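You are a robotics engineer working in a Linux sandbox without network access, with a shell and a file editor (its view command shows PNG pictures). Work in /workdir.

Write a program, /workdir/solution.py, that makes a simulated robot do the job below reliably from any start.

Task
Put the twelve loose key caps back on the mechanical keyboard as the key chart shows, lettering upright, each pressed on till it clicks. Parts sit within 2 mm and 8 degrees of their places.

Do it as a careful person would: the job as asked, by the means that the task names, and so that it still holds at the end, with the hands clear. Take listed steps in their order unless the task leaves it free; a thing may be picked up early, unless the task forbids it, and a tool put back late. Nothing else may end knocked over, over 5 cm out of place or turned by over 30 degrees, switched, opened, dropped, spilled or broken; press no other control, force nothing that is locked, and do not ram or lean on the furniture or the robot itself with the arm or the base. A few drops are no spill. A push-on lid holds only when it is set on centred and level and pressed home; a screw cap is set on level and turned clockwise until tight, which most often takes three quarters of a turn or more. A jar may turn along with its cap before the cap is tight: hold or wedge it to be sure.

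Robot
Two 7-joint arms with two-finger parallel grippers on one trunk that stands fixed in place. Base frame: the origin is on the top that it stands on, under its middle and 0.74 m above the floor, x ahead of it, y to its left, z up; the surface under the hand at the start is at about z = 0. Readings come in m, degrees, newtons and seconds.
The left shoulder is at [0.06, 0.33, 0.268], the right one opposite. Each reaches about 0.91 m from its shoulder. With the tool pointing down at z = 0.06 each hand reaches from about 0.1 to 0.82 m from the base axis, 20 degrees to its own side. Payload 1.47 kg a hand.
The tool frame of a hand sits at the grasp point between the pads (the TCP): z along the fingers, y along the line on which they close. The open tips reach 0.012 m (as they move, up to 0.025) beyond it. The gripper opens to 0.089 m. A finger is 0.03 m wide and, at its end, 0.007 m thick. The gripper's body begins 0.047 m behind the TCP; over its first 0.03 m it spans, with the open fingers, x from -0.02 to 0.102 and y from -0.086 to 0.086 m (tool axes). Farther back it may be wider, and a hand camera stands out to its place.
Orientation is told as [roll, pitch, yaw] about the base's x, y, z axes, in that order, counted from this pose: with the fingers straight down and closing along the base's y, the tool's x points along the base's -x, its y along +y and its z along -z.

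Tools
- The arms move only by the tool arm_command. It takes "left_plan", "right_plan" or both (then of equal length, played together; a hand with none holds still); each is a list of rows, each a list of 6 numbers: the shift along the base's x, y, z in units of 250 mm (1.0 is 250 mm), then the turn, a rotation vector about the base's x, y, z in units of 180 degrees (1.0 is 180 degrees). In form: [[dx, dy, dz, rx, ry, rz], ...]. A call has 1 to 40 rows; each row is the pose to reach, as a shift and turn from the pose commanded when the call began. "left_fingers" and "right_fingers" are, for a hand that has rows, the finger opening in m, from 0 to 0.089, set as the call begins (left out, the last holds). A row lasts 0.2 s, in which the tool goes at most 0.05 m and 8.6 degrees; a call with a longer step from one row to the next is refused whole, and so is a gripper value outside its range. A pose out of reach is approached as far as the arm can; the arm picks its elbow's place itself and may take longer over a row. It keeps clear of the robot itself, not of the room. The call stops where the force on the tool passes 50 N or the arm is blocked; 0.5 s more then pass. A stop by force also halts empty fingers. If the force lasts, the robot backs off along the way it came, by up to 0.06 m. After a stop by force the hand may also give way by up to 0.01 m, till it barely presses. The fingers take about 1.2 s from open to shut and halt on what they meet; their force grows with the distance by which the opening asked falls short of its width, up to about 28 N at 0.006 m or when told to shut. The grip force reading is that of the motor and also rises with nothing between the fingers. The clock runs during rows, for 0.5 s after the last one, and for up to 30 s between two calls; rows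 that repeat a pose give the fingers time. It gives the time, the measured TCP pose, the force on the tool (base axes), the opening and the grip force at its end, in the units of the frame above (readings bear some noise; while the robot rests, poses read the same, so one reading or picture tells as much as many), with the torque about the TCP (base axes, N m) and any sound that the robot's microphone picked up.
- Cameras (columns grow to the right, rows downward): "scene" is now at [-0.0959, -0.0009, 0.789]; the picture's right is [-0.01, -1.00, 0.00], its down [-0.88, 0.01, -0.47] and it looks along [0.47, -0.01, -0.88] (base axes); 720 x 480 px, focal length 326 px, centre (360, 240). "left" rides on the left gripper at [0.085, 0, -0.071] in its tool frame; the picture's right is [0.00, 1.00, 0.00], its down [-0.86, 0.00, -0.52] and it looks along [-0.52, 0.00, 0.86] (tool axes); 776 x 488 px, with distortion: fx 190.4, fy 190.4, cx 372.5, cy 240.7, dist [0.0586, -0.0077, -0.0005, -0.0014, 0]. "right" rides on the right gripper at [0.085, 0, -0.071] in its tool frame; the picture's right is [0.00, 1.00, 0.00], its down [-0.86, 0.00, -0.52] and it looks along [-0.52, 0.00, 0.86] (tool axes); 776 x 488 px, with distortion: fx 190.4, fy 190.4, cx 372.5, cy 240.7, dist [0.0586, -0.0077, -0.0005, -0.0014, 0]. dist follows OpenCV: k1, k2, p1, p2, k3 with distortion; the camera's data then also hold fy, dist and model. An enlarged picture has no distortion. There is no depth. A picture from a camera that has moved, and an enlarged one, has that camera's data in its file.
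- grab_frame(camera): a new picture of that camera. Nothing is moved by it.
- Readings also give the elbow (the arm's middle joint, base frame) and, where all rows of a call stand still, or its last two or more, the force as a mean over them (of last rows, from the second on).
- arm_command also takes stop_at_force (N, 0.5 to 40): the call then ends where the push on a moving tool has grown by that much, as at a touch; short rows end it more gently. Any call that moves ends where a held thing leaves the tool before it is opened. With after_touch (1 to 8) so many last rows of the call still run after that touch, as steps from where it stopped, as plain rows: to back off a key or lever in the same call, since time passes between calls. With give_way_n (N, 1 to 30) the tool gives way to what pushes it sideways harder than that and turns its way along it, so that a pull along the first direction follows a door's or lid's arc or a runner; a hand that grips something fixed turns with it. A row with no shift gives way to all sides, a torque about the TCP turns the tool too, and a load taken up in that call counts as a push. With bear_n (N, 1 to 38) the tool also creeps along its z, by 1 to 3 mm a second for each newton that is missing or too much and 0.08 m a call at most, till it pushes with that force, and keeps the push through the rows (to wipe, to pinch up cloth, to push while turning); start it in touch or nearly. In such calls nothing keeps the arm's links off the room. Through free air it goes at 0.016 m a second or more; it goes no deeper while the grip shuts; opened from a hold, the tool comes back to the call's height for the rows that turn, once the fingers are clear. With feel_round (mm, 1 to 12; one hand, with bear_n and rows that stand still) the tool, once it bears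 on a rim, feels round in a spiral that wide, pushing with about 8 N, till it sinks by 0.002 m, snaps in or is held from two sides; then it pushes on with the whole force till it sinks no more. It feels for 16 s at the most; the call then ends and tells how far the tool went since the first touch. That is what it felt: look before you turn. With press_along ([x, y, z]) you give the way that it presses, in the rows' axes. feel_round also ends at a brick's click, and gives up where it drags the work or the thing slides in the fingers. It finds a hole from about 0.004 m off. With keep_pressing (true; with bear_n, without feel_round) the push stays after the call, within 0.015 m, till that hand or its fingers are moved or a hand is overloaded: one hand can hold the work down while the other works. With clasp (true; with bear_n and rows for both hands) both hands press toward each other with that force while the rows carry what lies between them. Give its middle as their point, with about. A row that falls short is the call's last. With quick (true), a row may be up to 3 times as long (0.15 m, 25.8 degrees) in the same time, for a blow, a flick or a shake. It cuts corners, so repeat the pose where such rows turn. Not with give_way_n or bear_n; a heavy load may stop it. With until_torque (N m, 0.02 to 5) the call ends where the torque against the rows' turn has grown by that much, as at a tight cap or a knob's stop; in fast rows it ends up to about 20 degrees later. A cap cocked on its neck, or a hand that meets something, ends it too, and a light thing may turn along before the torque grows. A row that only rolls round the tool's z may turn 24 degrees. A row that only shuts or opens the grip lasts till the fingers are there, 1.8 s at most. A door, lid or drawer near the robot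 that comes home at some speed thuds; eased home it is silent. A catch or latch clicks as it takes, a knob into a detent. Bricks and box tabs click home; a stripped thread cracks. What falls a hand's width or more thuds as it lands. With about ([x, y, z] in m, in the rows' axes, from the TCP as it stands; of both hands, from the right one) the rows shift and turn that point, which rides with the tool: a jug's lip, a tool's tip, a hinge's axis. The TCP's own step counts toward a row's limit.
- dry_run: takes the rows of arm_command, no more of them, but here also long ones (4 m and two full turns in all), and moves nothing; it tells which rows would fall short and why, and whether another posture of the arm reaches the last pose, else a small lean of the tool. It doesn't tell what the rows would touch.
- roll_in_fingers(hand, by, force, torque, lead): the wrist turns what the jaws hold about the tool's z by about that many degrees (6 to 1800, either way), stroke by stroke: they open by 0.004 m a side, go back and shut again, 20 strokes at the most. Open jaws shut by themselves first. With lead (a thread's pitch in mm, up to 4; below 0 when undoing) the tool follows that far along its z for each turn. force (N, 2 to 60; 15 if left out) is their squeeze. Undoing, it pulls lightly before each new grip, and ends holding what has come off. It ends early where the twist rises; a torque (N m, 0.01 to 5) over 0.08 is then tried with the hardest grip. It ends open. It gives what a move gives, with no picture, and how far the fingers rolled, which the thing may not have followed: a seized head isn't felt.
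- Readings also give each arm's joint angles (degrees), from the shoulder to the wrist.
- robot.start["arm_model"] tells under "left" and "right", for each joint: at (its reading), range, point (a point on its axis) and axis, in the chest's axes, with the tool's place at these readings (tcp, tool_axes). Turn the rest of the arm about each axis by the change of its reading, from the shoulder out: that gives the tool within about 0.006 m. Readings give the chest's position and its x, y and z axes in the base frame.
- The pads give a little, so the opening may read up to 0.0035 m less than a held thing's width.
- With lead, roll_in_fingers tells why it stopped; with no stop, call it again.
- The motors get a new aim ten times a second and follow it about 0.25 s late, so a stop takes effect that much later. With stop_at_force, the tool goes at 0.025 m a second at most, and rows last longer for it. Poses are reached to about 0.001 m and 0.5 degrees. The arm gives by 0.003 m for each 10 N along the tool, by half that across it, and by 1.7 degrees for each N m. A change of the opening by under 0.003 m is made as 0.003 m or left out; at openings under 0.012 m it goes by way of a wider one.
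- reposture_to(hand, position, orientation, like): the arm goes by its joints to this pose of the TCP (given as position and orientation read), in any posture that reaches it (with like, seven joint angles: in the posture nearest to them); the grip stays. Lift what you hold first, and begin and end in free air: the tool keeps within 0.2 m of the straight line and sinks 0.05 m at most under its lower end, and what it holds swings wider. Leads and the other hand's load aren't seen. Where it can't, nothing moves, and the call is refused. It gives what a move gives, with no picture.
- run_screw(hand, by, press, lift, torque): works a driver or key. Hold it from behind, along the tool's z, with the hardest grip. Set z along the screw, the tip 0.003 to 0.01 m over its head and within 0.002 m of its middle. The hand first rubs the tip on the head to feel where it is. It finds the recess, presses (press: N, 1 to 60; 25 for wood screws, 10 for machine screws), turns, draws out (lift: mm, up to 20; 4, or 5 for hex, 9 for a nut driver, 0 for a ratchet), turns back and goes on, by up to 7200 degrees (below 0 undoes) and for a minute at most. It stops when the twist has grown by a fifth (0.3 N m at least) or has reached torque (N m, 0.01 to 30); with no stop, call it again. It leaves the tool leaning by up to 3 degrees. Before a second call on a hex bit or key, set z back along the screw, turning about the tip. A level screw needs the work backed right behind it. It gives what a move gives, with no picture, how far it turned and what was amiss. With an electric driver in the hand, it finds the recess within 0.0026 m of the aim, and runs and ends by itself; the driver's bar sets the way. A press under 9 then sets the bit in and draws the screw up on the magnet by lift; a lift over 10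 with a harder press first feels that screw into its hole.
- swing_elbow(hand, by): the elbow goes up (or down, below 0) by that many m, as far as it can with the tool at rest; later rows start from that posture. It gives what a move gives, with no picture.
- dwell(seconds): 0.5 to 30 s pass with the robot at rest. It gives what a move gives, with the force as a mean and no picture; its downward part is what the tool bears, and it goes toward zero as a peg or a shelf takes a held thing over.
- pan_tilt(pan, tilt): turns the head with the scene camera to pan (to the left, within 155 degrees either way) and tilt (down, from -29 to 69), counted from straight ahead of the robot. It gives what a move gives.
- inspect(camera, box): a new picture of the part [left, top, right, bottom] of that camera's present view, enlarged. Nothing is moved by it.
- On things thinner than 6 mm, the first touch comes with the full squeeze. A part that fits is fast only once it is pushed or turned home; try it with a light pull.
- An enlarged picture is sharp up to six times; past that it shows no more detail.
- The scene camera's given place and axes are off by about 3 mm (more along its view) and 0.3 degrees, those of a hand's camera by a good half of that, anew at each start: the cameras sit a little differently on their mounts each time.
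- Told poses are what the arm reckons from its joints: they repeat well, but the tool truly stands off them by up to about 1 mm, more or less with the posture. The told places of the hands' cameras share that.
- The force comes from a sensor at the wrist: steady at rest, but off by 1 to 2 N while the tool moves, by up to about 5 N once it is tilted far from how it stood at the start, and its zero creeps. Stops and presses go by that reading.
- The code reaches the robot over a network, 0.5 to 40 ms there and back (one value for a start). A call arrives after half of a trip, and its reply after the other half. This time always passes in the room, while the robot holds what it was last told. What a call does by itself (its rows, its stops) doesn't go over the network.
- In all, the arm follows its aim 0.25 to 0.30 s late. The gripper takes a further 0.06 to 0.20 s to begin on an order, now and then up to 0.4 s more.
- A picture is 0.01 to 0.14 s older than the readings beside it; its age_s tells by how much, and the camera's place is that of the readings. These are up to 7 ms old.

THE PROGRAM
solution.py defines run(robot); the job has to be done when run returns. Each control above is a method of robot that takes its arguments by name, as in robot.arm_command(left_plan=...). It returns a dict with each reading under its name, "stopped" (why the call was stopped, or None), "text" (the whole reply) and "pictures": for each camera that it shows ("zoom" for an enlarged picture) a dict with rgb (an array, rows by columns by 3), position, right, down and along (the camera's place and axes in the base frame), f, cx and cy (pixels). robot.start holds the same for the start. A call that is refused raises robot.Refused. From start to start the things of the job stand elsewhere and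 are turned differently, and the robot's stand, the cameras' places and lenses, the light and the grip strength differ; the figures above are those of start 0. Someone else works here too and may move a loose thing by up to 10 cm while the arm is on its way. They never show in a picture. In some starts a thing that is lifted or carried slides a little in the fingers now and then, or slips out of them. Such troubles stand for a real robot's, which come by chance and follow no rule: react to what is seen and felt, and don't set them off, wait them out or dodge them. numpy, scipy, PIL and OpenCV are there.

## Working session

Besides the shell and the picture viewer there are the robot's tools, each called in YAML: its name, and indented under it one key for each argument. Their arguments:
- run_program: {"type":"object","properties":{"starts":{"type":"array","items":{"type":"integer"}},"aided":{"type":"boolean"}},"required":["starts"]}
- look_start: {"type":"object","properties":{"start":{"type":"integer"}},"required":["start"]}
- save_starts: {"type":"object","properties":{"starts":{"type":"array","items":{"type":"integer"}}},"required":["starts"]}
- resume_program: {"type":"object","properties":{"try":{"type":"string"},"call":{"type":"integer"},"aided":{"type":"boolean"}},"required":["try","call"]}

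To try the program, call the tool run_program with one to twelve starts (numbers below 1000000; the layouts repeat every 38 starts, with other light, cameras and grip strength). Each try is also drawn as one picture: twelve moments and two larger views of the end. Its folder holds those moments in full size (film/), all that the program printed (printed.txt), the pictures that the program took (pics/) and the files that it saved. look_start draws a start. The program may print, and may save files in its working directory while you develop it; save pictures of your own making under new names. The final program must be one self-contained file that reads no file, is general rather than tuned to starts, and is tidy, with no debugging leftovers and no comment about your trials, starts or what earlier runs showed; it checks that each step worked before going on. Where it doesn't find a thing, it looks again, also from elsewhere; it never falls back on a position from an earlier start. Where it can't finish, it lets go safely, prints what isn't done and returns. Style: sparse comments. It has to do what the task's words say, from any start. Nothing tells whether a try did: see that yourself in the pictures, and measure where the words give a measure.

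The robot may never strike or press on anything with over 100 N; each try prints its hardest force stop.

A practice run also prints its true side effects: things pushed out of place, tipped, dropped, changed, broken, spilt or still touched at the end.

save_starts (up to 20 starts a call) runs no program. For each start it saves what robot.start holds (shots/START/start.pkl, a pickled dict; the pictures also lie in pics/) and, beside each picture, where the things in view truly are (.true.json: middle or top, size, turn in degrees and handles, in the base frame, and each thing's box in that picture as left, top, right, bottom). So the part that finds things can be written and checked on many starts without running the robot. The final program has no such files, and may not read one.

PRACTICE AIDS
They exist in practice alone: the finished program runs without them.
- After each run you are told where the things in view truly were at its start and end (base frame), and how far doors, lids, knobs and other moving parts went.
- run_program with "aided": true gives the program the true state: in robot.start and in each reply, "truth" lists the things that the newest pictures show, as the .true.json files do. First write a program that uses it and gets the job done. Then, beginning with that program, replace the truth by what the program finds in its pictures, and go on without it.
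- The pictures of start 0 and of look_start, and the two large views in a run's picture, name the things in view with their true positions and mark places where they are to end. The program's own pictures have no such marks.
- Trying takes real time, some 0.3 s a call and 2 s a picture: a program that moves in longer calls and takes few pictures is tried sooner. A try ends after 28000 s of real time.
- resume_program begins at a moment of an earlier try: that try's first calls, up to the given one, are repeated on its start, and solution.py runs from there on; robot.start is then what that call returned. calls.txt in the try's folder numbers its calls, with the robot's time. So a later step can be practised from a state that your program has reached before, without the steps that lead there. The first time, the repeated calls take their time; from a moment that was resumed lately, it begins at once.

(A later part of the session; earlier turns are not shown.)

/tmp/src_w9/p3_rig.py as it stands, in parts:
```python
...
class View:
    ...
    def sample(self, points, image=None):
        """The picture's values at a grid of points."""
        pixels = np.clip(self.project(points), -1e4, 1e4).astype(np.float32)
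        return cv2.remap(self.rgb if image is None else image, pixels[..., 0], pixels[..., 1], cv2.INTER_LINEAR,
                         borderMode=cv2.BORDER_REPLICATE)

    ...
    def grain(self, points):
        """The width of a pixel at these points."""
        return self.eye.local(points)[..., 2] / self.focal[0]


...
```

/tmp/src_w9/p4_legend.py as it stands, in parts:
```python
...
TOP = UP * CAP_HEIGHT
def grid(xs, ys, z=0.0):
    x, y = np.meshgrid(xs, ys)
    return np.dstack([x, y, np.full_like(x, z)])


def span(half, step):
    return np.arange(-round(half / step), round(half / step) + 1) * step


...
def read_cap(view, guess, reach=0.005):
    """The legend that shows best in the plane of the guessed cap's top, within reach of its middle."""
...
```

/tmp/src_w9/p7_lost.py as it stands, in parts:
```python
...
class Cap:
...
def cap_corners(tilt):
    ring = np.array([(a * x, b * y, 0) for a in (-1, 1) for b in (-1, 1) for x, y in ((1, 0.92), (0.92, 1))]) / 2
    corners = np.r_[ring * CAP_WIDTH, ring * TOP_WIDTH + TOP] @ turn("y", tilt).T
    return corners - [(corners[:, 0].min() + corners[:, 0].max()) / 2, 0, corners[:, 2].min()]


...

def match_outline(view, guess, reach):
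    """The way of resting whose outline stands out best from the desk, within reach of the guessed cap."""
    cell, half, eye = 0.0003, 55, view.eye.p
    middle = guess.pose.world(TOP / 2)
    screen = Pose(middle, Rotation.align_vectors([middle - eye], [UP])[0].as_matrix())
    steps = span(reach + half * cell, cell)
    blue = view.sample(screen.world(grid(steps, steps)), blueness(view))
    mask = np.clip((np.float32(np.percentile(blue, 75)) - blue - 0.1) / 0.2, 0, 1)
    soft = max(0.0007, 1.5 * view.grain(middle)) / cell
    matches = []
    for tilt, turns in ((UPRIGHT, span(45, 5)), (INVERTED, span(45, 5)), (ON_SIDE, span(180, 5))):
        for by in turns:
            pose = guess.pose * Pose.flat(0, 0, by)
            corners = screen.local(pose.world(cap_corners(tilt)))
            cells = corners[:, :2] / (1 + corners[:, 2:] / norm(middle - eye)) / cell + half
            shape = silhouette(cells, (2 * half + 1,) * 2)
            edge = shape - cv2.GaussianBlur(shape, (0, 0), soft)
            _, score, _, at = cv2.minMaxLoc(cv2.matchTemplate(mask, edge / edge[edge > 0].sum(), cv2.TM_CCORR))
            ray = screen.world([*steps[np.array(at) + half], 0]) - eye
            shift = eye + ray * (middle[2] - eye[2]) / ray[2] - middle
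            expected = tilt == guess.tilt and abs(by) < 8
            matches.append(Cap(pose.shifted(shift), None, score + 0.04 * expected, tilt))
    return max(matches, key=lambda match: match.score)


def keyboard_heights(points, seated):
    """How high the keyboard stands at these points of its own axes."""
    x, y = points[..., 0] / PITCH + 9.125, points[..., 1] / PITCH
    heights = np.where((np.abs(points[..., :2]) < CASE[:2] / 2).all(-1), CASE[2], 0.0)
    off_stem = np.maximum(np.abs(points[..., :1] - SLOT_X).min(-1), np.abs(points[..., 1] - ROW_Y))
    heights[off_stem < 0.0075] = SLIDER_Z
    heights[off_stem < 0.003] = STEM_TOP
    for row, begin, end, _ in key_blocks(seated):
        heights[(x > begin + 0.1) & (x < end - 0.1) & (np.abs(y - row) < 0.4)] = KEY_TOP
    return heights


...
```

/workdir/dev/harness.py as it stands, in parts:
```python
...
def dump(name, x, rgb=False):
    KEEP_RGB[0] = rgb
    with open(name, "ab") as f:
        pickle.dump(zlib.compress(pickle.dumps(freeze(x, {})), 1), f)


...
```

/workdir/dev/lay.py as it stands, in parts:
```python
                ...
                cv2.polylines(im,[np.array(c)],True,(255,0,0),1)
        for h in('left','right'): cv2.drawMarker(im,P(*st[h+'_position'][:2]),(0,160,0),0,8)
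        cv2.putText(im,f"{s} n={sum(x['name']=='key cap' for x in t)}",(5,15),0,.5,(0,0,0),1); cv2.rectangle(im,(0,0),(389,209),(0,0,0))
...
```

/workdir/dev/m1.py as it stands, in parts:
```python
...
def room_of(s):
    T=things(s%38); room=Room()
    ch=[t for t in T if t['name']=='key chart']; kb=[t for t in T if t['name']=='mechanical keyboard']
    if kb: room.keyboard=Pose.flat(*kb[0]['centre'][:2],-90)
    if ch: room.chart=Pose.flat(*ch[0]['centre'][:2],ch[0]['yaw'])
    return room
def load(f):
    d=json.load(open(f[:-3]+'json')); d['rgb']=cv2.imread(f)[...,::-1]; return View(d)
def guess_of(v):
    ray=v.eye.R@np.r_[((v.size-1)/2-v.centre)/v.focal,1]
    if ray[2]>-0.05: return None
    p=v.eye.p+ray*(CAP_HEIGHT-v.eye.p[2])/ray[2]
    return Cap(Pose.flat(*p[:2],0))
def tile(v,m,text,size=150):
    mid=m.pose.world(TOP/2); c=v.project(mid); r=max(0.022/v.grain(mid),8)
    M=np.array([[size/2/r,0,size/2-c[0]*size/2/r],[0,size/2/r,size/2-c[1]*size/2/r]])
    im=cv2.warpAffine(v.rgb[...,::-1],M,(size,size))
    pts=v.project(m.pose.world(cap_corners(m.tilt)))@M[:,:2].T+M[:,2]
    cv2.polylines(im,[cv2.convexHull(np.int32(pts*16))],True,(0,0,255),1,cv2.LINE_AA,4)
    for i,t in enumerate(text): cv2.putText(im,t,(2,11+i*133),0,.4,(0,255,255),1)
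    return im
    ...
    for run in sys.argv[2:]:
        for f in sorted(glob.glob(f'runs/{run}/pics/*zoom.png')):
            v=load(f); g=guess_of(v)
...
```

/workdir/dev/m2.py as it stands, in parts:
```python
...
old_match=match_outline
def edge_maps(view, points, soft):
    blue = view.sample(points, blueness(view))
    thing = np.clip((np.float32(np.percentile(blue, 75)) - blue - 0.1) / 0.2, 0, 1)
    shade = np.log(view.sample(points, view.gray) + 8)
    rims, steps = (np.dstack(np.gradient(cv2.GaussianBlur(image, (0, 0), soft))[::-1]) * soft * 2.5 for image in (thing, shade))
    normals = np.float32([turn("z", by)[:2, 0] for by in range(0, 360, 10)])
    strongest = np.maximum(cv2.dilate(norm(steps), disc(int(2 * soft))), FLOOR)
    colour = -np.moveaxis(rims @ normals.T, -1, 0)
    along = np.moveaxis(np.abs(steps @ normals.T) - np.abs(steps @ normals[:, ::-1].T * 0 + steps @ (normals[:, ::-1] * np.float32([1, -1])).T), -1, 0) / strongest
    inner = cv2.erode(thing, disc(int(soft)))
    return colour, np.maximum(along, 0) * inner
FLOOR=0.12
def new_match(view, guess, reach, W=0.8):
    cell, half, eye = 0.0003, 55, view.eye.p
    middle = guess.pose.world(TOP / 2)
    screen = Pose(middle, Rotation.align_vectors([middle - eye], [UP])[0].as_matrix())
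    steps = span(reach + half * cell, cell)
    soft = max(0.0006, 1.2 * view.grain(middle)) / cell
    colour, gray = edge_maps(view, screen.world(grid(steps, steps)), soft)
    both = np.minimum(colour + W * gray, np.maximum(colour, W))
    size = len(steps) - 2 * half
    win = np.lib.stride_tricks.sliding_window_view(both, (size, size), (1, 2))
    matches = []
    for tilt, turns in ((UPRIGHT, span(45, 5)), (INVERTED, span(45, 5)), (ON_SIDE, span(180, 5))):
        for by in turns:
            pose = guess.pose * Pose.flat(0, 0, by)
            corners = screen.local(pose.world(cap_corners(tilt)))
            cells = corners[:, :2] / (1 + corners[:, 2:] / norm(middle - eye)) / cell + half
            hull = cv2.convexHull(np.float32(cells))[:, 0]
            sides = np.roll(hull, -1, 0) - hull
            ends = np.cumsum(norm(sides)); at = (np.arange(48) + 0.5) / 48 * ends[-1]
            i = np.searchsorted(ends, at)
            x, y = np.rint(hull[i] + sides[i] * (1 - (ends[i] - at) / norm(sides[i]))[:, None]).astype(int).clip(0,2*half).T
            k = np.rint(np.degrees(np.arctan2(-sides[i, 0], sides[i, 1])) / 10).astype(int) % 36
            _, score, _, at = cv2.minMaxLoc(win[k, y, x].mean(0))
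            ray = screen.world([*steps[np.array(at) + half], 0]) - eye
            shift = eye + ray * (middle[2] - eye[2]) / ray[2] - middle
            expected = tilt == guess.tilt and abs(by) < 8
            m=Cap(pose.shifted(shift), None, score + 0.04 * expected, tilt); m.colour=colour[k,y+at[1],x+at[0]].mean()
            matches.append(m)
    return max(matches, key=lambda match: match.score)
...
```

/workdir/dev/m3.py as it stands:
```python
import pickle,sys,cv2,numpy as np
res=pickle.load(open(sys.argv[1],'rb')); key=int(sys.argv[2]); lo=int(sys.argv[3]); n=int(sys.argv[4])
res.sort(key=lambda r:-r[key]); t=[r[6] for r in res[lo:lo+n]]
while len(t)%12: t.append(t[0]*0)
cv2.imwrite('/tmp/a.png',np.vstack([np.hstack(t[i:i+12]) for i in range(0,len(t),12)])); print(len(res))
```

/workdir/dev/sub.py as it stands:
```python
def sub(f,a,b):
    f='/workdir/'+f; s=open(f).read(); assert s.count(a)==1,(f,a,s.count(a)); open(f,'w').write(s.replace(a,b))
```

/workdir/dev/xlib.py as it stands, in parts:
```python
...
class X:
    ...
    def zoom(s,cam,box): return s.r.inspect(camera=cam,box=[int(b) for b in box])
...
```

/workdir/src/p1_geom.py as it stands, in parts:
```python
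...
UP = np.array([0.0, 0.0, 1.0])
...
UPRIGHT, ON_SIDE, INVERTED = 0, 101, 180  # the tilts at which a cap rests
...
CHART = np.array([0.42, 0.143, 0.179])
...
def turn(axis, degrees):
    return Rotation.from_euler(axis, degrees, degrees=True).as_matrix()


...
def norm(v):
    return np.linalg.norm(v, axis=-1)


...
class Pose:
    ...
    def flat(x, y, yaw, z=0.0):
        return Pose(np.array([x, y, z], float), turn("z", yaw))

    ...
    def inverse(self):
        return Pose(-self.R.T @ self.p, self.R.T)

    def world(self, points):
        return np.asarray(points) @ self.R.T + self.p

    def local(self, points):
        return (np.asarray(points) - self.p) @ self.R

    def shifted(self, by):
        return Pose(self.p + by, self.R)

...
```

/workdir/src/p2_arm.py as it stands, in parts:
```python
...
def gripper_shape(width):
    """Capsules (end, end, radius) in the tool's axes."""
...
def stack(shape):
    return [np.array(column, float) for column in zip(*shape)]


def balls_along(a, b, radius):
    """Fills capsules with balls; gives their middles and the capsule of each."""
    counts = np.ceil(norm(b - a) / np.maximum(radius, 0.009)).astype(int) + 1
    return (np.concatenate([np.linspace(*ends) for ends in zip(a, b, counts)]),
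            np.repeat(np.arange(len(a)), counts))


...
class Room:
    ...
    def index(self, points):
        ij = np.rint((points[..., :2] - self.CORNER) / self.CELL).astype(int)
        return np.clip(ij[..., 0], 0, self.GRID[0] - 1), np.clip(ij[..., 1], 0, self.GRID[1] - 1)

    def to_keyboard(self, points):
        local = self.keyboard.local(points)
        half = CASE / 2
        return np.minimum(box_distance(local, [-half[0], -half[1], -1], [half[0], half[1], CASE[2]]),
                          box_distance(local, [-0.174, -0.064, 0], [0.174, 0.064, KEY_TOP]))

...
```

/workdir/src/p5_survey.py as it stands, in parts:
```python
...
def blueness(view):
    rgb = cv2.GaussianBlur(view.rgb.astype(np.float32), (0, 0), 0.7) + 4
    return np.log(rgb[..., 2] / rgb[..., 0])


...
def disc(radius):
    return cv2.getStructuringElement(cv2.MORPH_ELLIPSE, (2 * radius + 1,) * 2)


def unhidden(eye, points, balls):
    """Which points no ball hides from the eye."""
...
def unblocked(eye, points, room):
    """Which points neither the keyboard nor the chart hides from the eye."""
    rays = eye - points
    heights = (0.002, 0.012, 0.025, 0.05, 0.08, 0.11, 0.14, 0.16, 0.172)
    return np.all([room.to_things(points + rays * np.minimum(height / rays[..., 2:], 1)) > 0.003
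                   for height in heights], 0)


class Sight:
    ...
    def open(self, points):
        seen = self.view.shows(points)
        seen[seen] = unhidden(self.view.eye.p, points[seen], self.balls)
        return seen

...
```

View /tmp/a.png

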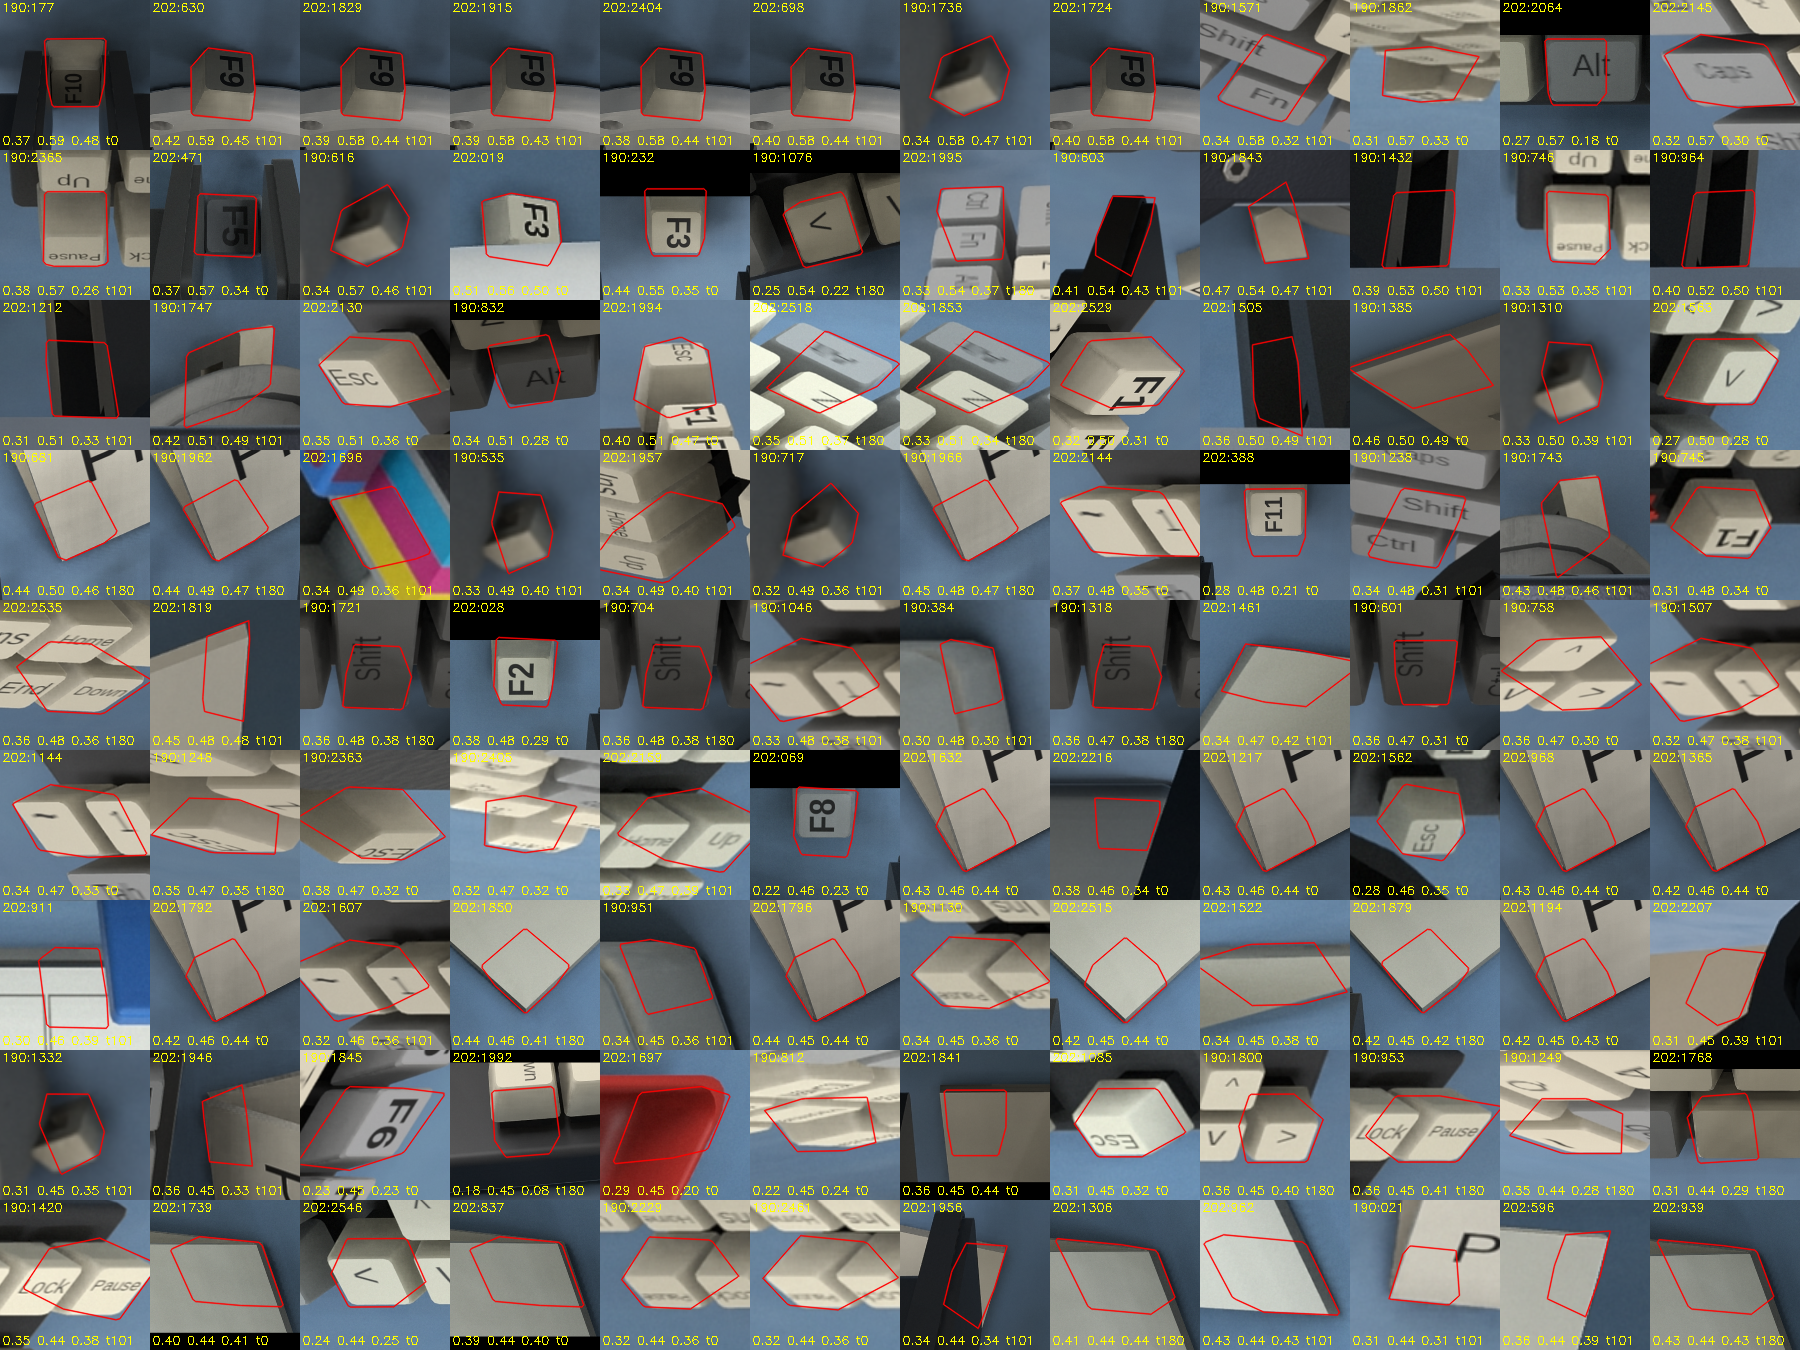

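```bash
cd /workdir && python3 - <<'E'
s=open('src/p7_lost.py').read()
a=s.index('def match_outline'); b=s.index('def keyboard_heights')
s=s[:a]+'''def edge_maps(view, points, soft):
    """For every tenth degree, where something that is not the desk has an edge that faces that way."""
    blue = view.sample(points, blueness(view))
    thing = np.clip((np.float32(np.percentile(blue, 75)) - blue - 0.1) / 0.2, 0, 1)
    tint, shade = (2.5 * soft * np.array(np.gradient(cv2.GaussianBlur(image, (0, 0), soft))[::-1])
                   for image in (thing, np.log(view.sample(points, view.gray) + 8)))
    shade *= cv2.erode(thing, disc(int(soft))) / np.maximum(cv2.dilate(np.hypot(*shade), disc(int(2 * soft))), FLOOR)
    normals = np.float32([turn("z", by)[:2, 0] for by in range(0, 360, 10)])
    steps = np.abs(np.tensordot(normals, shade, 1))
    return np.minimum(W * np.maximum(steps - np.roll(steps, 9, 0), 0) - np.tensordot(normals, tint, 1), 1)


def hull_samples(cells, count=48):
    """Cells evenly spread round the hull of these, and the way that it faces there, in tens of degrees."""
    hull = cv2.convexHull(np.float32(cells))[:, 0]
    sides = np.roll(hull, -1, 0) - hull
    ends = np.cumsum(norm(sides))
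    along = (np.arange(count) + 0.5) / count * ends[-1]
    i = np.searchsorted(ends, along)
    x, y = np.rint(hull[i] + sides[i] * (1 - (ends[i] - along) / norm(sides[i]))[:, None]).astype(int).T
    return x, y, np.rint(np.degrees(np.arctan2(-sides[i, 0], sides[i, 1])) / 10).astype(int) % 36


def match_outline(view, guess, reach, visible):
    """The way of resting whose outline shows best, at the visible places within reach of the guessed cap."""
    cell, half, eye = 0.0003, 55, view.eye.p
    middle = guess.pose.world(TOP / 2)
    screen = Pose(middle, Rotation.align_vectors([middle - eye], [UP])[0].as_matrix())
    steps = span(reach + half * cell, cell)
    points = screen.world(grid(steps, steps))
    rays = points[half:-half, half:-half] - eye
    places = eye + rays * (middle[2] - eye[2]) / rays[..., 2:]
    counts = visible(places)
    edges = edge_maps(view, points, max(0.0006, 1.2 * view.grain(middle)) / cell)
    windows = np.lib.stride_tricks.sliding_window_view(edges, counts.shape, (1, 2))
    matches = []
    for tilt, turns in ((UPRIGHT, span(45, 5)), (INVERTED, span(45, 5)), (ON_SIDE, span(180, 5))):
        for by in turns:
            pose = guess.pose * Pose.flat(0, 0, by)
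            corners = screen.local(pose.world(cap_corners(tilt)))
            x, y, facing = hull_samples(corners[:, :2] / (1 + corners[:, 2:] / norm(middle - eye)) / cell + half)
            _, score, _, at = cv2.minMaxLoc(windows[facing, y, x].mean(0) * counts)
            expected = tilt == guess.tilt and abs(by) < 8
            matches.append(Cap(pose.shifted(places[at[::-1]] - middle), None, score + 0.03 * expected, tilt))
    return max(matches, key=lambda match: match.score)


'''+s[b:]
open('src/p7_lost.py','w').write(s)
E
cat > dev/m4.py <<'E'
exec(open('/workdir/dev/m1.py').read().split("if __name__")[0])
W,FLOOR=float(sys.argv[1]),float(sys.argv[2])
TRUE={'190':[(-0.015,-0.056),(0.142,0.253)],'202':[(0.068,0.252)]}
a,b,r=stack(gripper_shape(.032)); fm,own=balls_along(a,b,r); fr=r[own]
mount=Pose(np.array([.085,0,-.071]),Rotation.from_matrix(np.array([[0,1,0],[-.856,0,-.517],[-.517,0,.856]]).T).as_matrix())
res=[]
for f,_,sc,*_ in pickle.load(open('/tmp/res1.pkl','rb')):
    s=f.split('start')[1].split('/')[0]; n=int(os.path.basename(f).split('_')[0])
    if n<{'190':690,'202':800}[s] and not (s=='202' and n in (538,548,630)) and not (s=='190' and n in (534,535)) or sc<.38: continue
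    v=load(f); g=guess_of(v); close=norm(v.eye.p-g.pose.p)<0.2; room=room_of(int(s))
    if s=='202' and n>1800: room.chart=Pose.flat(.362,-.229,-74.7)*Pose.flat(0,CHART[1]/2,0)
    balls=((v.eye*mount.inverse()).world(fm),.8*fr)
    m=match_outline(v,g,.022 if close else .008,lambda p: unblocked(v.eye.p,p,room)&unhidden(v.eye.p,p,balls))
    pos=min(norm(m.pose.p[:2]-t) for t in TRUE[s])<.012
    res.append((f,pos,m.score,close,m.pose.p,m.tilt,tile(v,m,[f'{s}:{n}',f'{m.score:.2f} t{m.tilt} {"+" if pos else "-"}'])))
pickle.dump(res,open(sys.argv[3],'wb'))
print(W,FLOOR)
print(' close +',np.sort([r[2] for r in res if r[1] and r[3]]).round(2))
print(' far +',np.sort([r[2] for r in res if r[1] and not r[3]]).round(2)[:30])
print(' close -',np.sort([r[2] for r in res if not r[1] and r[3]]).round(2)[::-1][:15])
print(' far -',np.sort([r[2] for r in res if not r[1] and not r[3]]).round(2)[::-1][:15])
E
(python3 dev/m4.py 0.8 0.12 /tmp/r_a.pkl; python3 dev/m4.py 1.2 0.12 /tmp/r_c.pkl) > /tmp/o1 2>&1 & (python3 dev/m4.py 1.0 0.07 /tmp/r_b.pkl; python3 dev/m4.py 1.0 0.2 /tmp/r_d.pkl) > /tmp/o2 2>&1; wait; cat /tmp/o1 /tmp/o2
```

```text
0.8 0.12
 close + [0.58 0.58 0.58 0.58 0.59 0.59 0.59 0.6  0.6  0.61]
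 far + [0.44 0.47 0.48 0.49 0.5  0.51 0.51 0.56 0.6  0.62 0.62 0.63 0.64 0.64 0.64 0.65 0.66 0.66 0.66 0.66 0.66 0.67 0.67 0.67 0.67 0.67 0.67 0.67 0.67 0.67]
 close - [0.41 0.33 0.32 0.28 0.27 0.27 0.27 0.23 0.23 0.23 0.23 0.22 0.22 0.22 0.21]
 far - [0.65 0.61 0.54 0.53 0.51 0.51 0.51 0.5  0.49 0.48 0.48 0.47 0.46 0.46 0.46]
1.2 0.12
 close + [0.63 0.64 0.65 0.65 0.65 0.65 0.66 0.67 0.67 0.69]
 far + [0.48 0.49 0.51 0.53 0.55 0.56 0.57 0.58 0.62 0.63 0.65 0.66 0.67 0.67 0.68 0.68 0.68 0.68 0.69 0.69 0.69 0.69 0.69 0.69 0.7  0.7  0.7  0.7  0.71 0.71]
 close - [0.43 0.41 0.33 0.33 0.33 0.32 0.32 0.31 0.31 0.31 0.3  0.3  0.3  0.29 0.28]
 far - [0.74 0.67 0.61 0.59 0.58 0.57 0.57 0.57 0.55 0.55 0.55 0.54 0.53 0.52 0.52]
1.0 0.07
 close + [0.62 0.62 0.63 0.63 0.63 0.63 0.64 0.64 0.64 0.67]
 far + [0.46 0.49 0.49 0.52 0.52 0.52 0.54 0.58 0.62 0.63 0.63 0.65 0.65 0.66 0.66 0.66 0.67 0.68 0.68 0.68 0.68 0.68 0.69 0.69 0.69 0.69 0.69 0.69 0.69 0.69]
 close - [0.43 0.38 0.33 0.3  0.3  0.29 0.29 0.29 0.28 0.28 0.27 0.27 0.26 0.26 0.25]
 far - [0.69 0.64 0.57 0.55 0.55 0.54 0.54 0.53 0.53 0.52 0.52 0.51 0.51 0.5  0.49]
1.0 0.2
 close + [0.6  0.6  0.6  0.61 0.61 0.61 0.61 0.62 0.62 0.62]
 far + [0.46 0.48 0.49 0.52 0.52 0.52 0.54 0.57 0.61 0.63 0.63 0.65 0.65 0.66 0.66 0.66 0.67 0.67 0.67 0.67 0.68 0.68 0.68 0.68 0.68 0.68 0.68 0.69 0.69 0.69]
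 close - [0.41 0.37 0.33 0.29 0.29 0.28 0.28 0.28 0.28 0.27 0.27 0.26 0.26 0.26 0.25]
 far - [0.69 0.64 0.55 0.55 0.54 0.54 0.54 0.53 0.52 0.51 0.5  0.5  0.5  0.48 0.48]
```

```bash
cd /workdir && python3 dev/m3.py /tmp/r_b.pkl 2 20 72
```

```text
234
```

View /tmp/a.png

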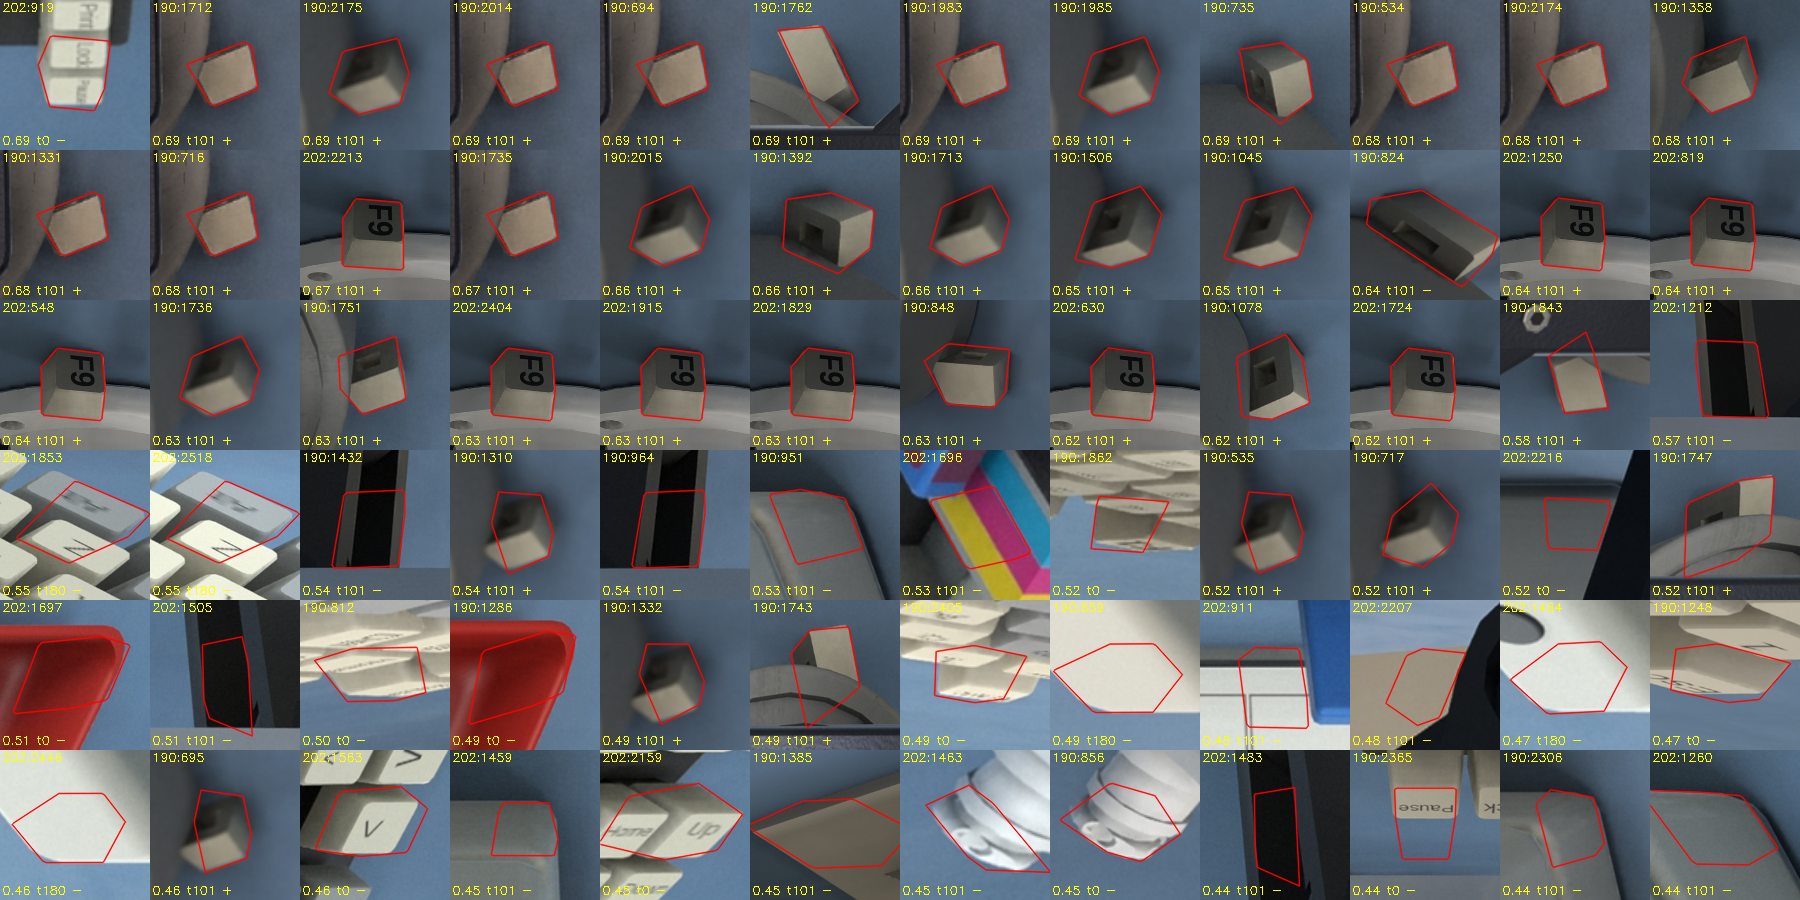

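```bash
cd /workdir && python3 - <<'E'
exec(open('dev/sub.py').read())
sub('src/p7_lost.py','disc(int(2 * soft))), FLOOR)','disc(int(2 * soft))), 0.1)')
sub('src/p7_lost.py','np.minimum(W * np.maximum','np.minimum(np.maximum')
sub('src/p5_survey.py','heights = (0.002, 0.012, 0.025, 0.05,','heights = (0.002, 0.01, 0.018, 0.025, 0.032, 0.05,')
E
grep -c outline runs/*/notes.txt | grep -v ':0' | tr '\n' ' '
cat > dev/m5.py <<'E'
exec(open('/workdir/dev/m1.py').read().split("if __name__")[0])
src=open('/workdir/dev/src_w9_backup/p7_lost.py').read()
exec(src[src.index('def match_outline'):src.index('def keyboard_heights')].replace('def match_outline','def old_match'))
res=[]
for run in sys.argv[2:]:
    room=room_of(int(run.split('start')[1]))
    for f in sorted(glob.glob(f'runs/{run}/pics/*zoom.png')):
        d=json.load(open(f[:-3]+'json'))
        if d['f']<900 or d['f']>1300 or d['position'][2]>.19: continue
        v=load(f); g=guess_of(v)
        if g is None or not .14<norm(v.eye.p-g.pose.p)<.2 or (room.keyboard is not None and room.to_keyboard(g.pose.p)<0): continue
        r=read_cap(v,g.pose,.009)
        if r and r.score>.88: continue
        o=old_match(v,g,.022)
        m=match_outline(v,g,.022,lambda p: unblocked(v.eye.p,p,room))
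        if o.score<.4 and m.score<.5: continue
        res.append((f,o.score,m.score,0,m.pose.p,m.tilt,tile(v,m,[run.replace('start','')+':'+os.path.basename(f).split('_')[0],f'{o.score:.2f} t{o.tilt} {m.score:.2f} t{m.tilt}'])))
pickle.dump(res,open(sys.argv[1],'wb')); print(len(res))
E
R=$(grep -c outline runs/*/notes.txt | awk -F: '$2>=3{print $1}' | cut -d/ -f2 | awk -F_ '$1>=35'); echo $R; A=$(echo $R | tr ' ' '\n' | awk 'NR%2'); B=$(echo $R | tr ' ' '\n' | awk 'NR%2==0'); python3 dev/m5.py /tmp/p1.pkl $A & python3 dev/m5.py /tmp/p2.pkl $B; wait; python3 -c "
import pickle;pickle.dump(pickle.load(open('/tmp/p1.pkl','rb'))+pickle.load(open('/tmp/p2.pkl','rb')),open('/tmp/p.pkl','wb'))"; python3 dev/m3.py /tmp/p.pkl 2 0 120
```

```text
runs/036_start29/notes.txt:26 runs/036_start37/notes.txt:9 runs/037_start29/notes.txt:10 runs/037_start33/notes.txt:4 runs/038_start29/notes.txt:16 runs/038_start33/notes.txt:12 runs/039_start2/notes.txt:102 runs/040_start39/notes.txt:12 runs/040_start44/notes.txt:1 runs/040_start52/notes.txt:6 runs/041_start61/notes.txt:1 runs/041_start62/notes.txt:2 runs/041_start69/notes.txt:3 runs/041_start74/notes.txt:1 runs/042_start43/notes.txt:3 runs/042_start46/notes.txt:2 runs/042_start70/notes.txt:8 runs/042_start73/notes.txt:1 runs/048_start111/notes.txt:5 runs/048_start68/notes.txt:4 runs/048_start76/notes.txt:1 runs/048_start81/notes.txt:3 runs/049_start102/notes.txt:5 runs/049_start109/notes.txt:1 runs/049_start113/notes.txt:1 runs/049_start79/notes.txt:8 runs/049_start89/notes.txt:1 runs/049_start92/notes.txt:2 runs/049_start97/notes.txt:1 runs/050_start110/notes.txt:1 runs/050_start147/notes.txt:1 runs/050_start149/notes.txt:1 runs/051_start70/notes.txt:1 runs/052_start119/notes.txt:1 runs/052_start43/notes.txt:1 runs/052_start81/notes.txt:2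 036_start29 036_start37 037_start29 037_start33 038_start29 038_start33 039_start2 040_start39 040_start52 041_start69 042_start43 042_start70 048_start111 048_start68 048_start81 049_start102 049_start79
97
155
252
```

View /tmp/a.png

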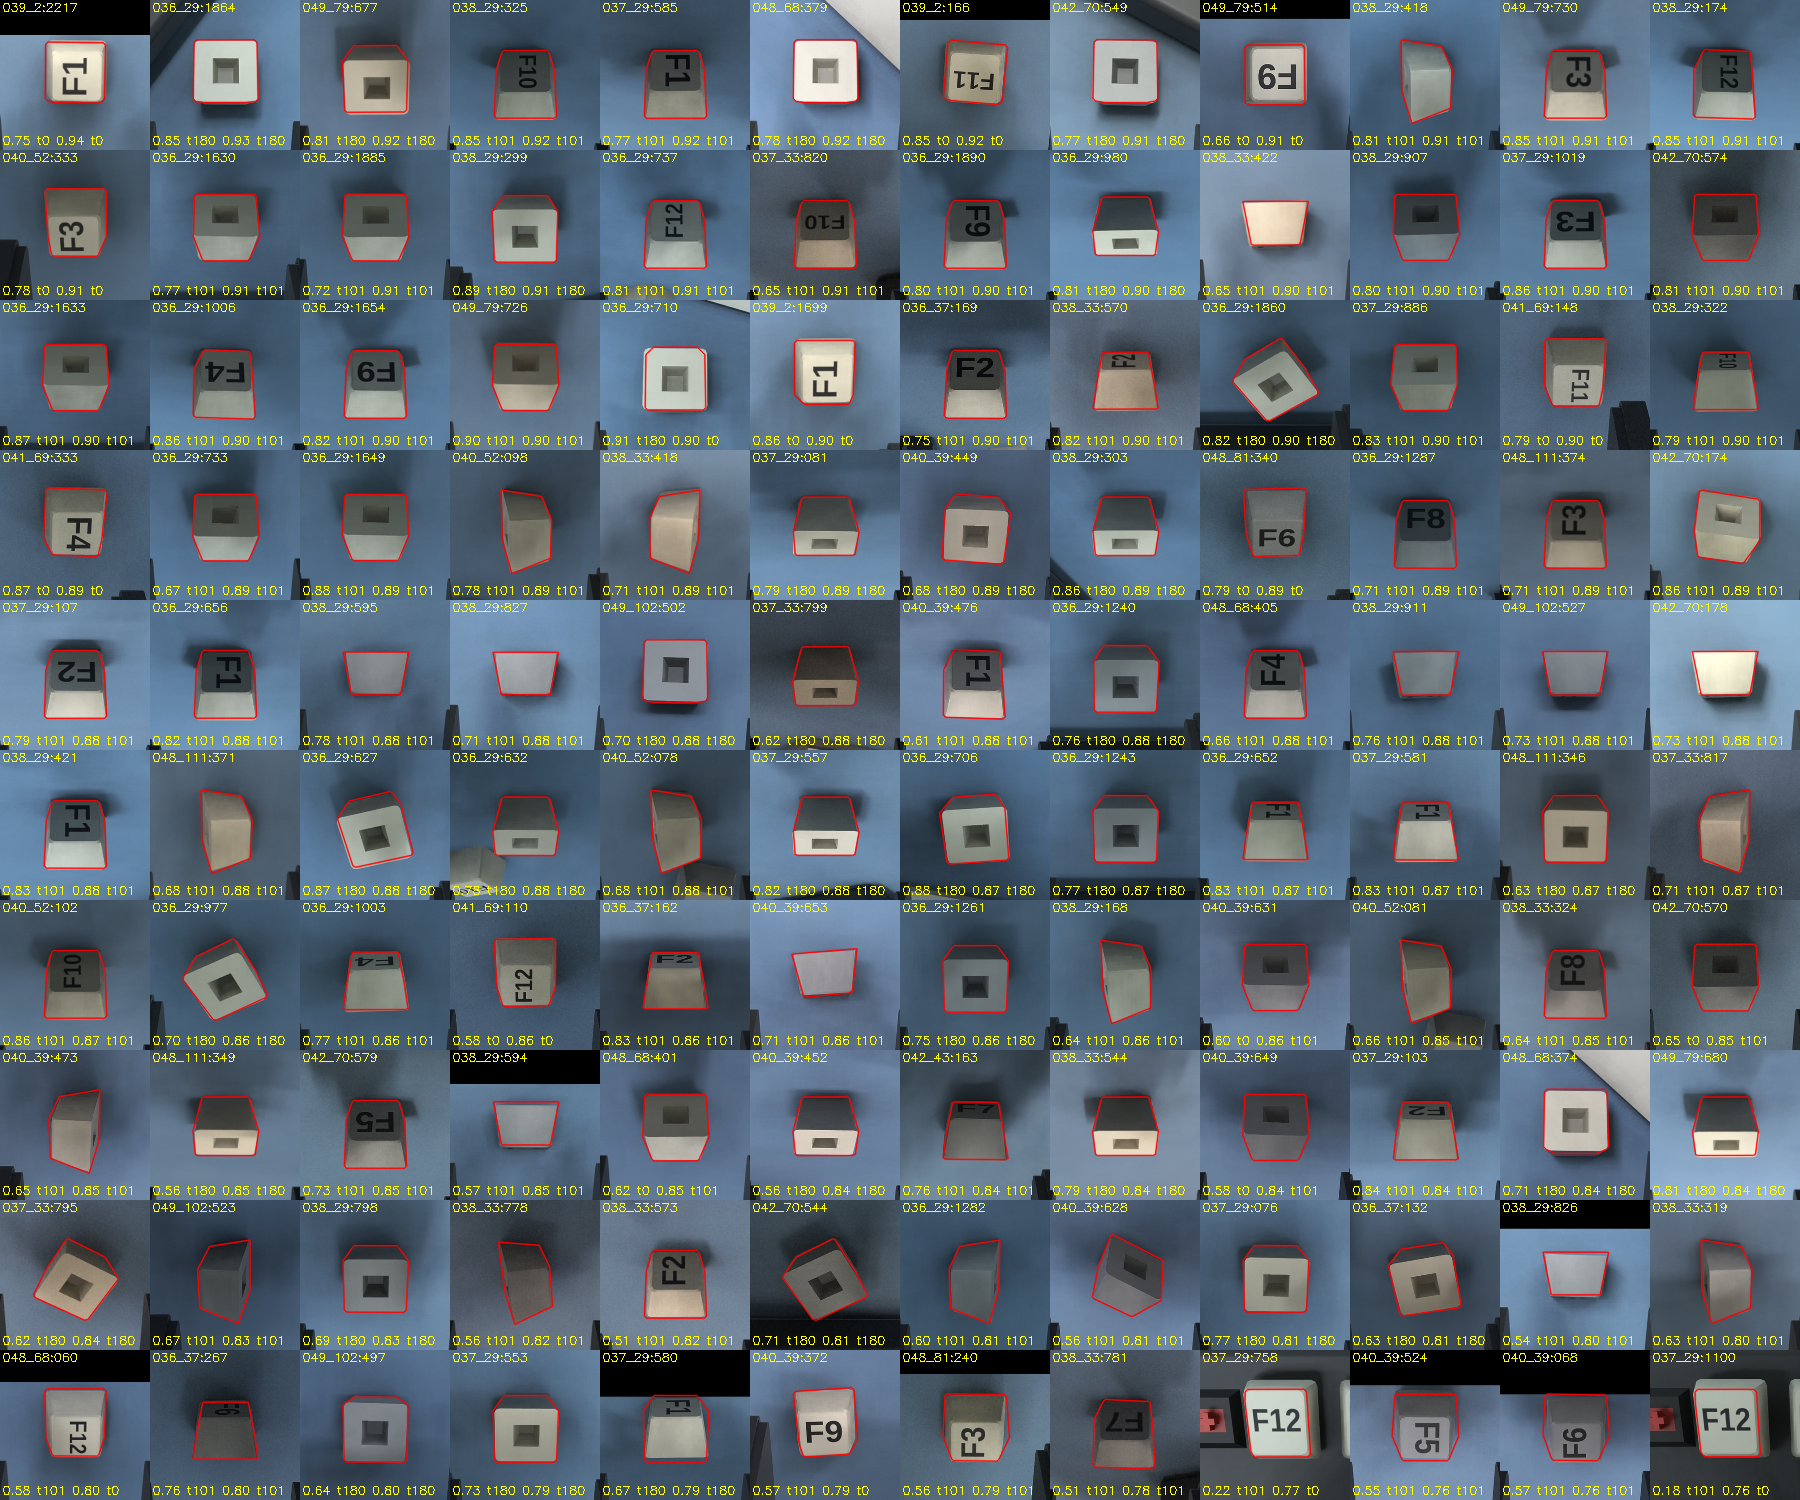

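```bash
cd /workdir && python3 - <<'E'
exec(open('dev/sub.py').read())
sub('src/p7_lost.py','return np.minimum(np.maximum(steps - np.roll(steps, 9, 0), 0) - np.tensordot(normals, tint, 1), 1)','return np.maximum(steps - np.roll(steps, 9, 0), -np.tensordot(normals, tint, 1))')
E
cat > dev/m6.py <<'E'
exec(open('/workdir/dev/m1.py').read().split("if __name__")[0])
res=[]
for r in pickle.load(open('/tmp/p.pkl','rb')):
    f=r[0]; run=f.split('/')[1]; room=room_of(int(run.split('start')[1]))
    if r[2]<.76: continue
    v=load(f); g=guess_of(v); m=match_outline(v,g,.022,lambda p: unblocked(v.eye.p,p,room))
    res.append((f,r[2],m.score,m.tilt!=r[5],m.pose.p,m.tilt,tile(v,m,[run.replace('start','')+':'+os.path.basename(f).split('_')[0],f'{r[2]:.2f} t{r[5]} {m.score:.2f} t{m.tilt}'])))
print(np.sort([r[2] for r in res]).round(2)); print(sum(r[3] for r in res))
pickle.dump(res,open('/tmp/q.pkl','wb'))
E
python3 dev/m6.py & python3 dev/m4.py 1 1 /tmp/r_a.pkl; wait; python3 dev/m3.py /tmp/q.pkl 3 0 24; cp /tmp/a.png /tmp/a1.png; python3 dev/m3.py /tmp/q.pkl 2 96 24; python3 -c "
import cv2,numpy as np;cv2.imwrite('/tmp/a.png',np.vstack([cv2.imread('/tmp/a1.png'),cv2.imread('/tmp/a.png')]))"
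```

```text
[0.69 0.73 0.73 0.73 0.74 0.74 0.75 0.76 0.77 0.77 0.78 0.78 0.78 0.79 0.79 0.79 0.8  0.8  0.8  0.8  0.8  0.8  0.81 0.81 0.81 0.82 0.82 0.82 0.82 0.83 0.83 0.83 0.83 0.83 0.83 0.83 0.83 0.83 0.84
 0.84 0.84 0.84 0.84 0.84 0.84 0.84 0.85 0.85 0.85 0.85 0.85 0.85 0.85 0.85 0.85 0.85 0.85 0.86 0.86 0.86 0.86 0.86 0.86 0.86 0.86 0.86 0.86 0.87 0.87 0.87 0.87 0.87 0.87 0.87 0.87 0.88 0.88 0.88
 0.88 0.88 0.88 0.88 0.88 0.88 0.88 0.88 0.88 0.88 0.88 0.89 0.89 0.89 0.89 0.89 0.89 0.89 0.89 0.89 0.89 0.89 0.89 0.89 0.89 0.9  0.9  0.9  0.9  0.9  0.9  0.9  0.9  0.9  0.9  0.9  0.91 0.91 0.91
 0.92 0.92]
3
1.0 1.0
 close + [0.61 0.61 0.62 0.62 0.62 0.62 0.63 0.63 0.64 0.65]
 far + [0.48 0.49 0.51 0.51 0.52 0.52 0.53 0.53 0.57 0.6  0.6  0.61 0.61 0.62 0.63 0.64 0.64 0.64 0.64 0.65 0.65 0.65 0.65 0.65 0.65 0.65 0.65 0.66 0.66 0.66]
 close - [0.42 0.32 0.31 0.3  0.29 0.29 0.29 0.28 0.28 0.28 0.27 0.26 0.26 0.25 0.25]
 far - [0.64 0.53 0.51 0.51 0.5  0.49 0.48 0.48 0.47 0.47 0.44 0.43 0.43 0.43 0.43]
119
119
```

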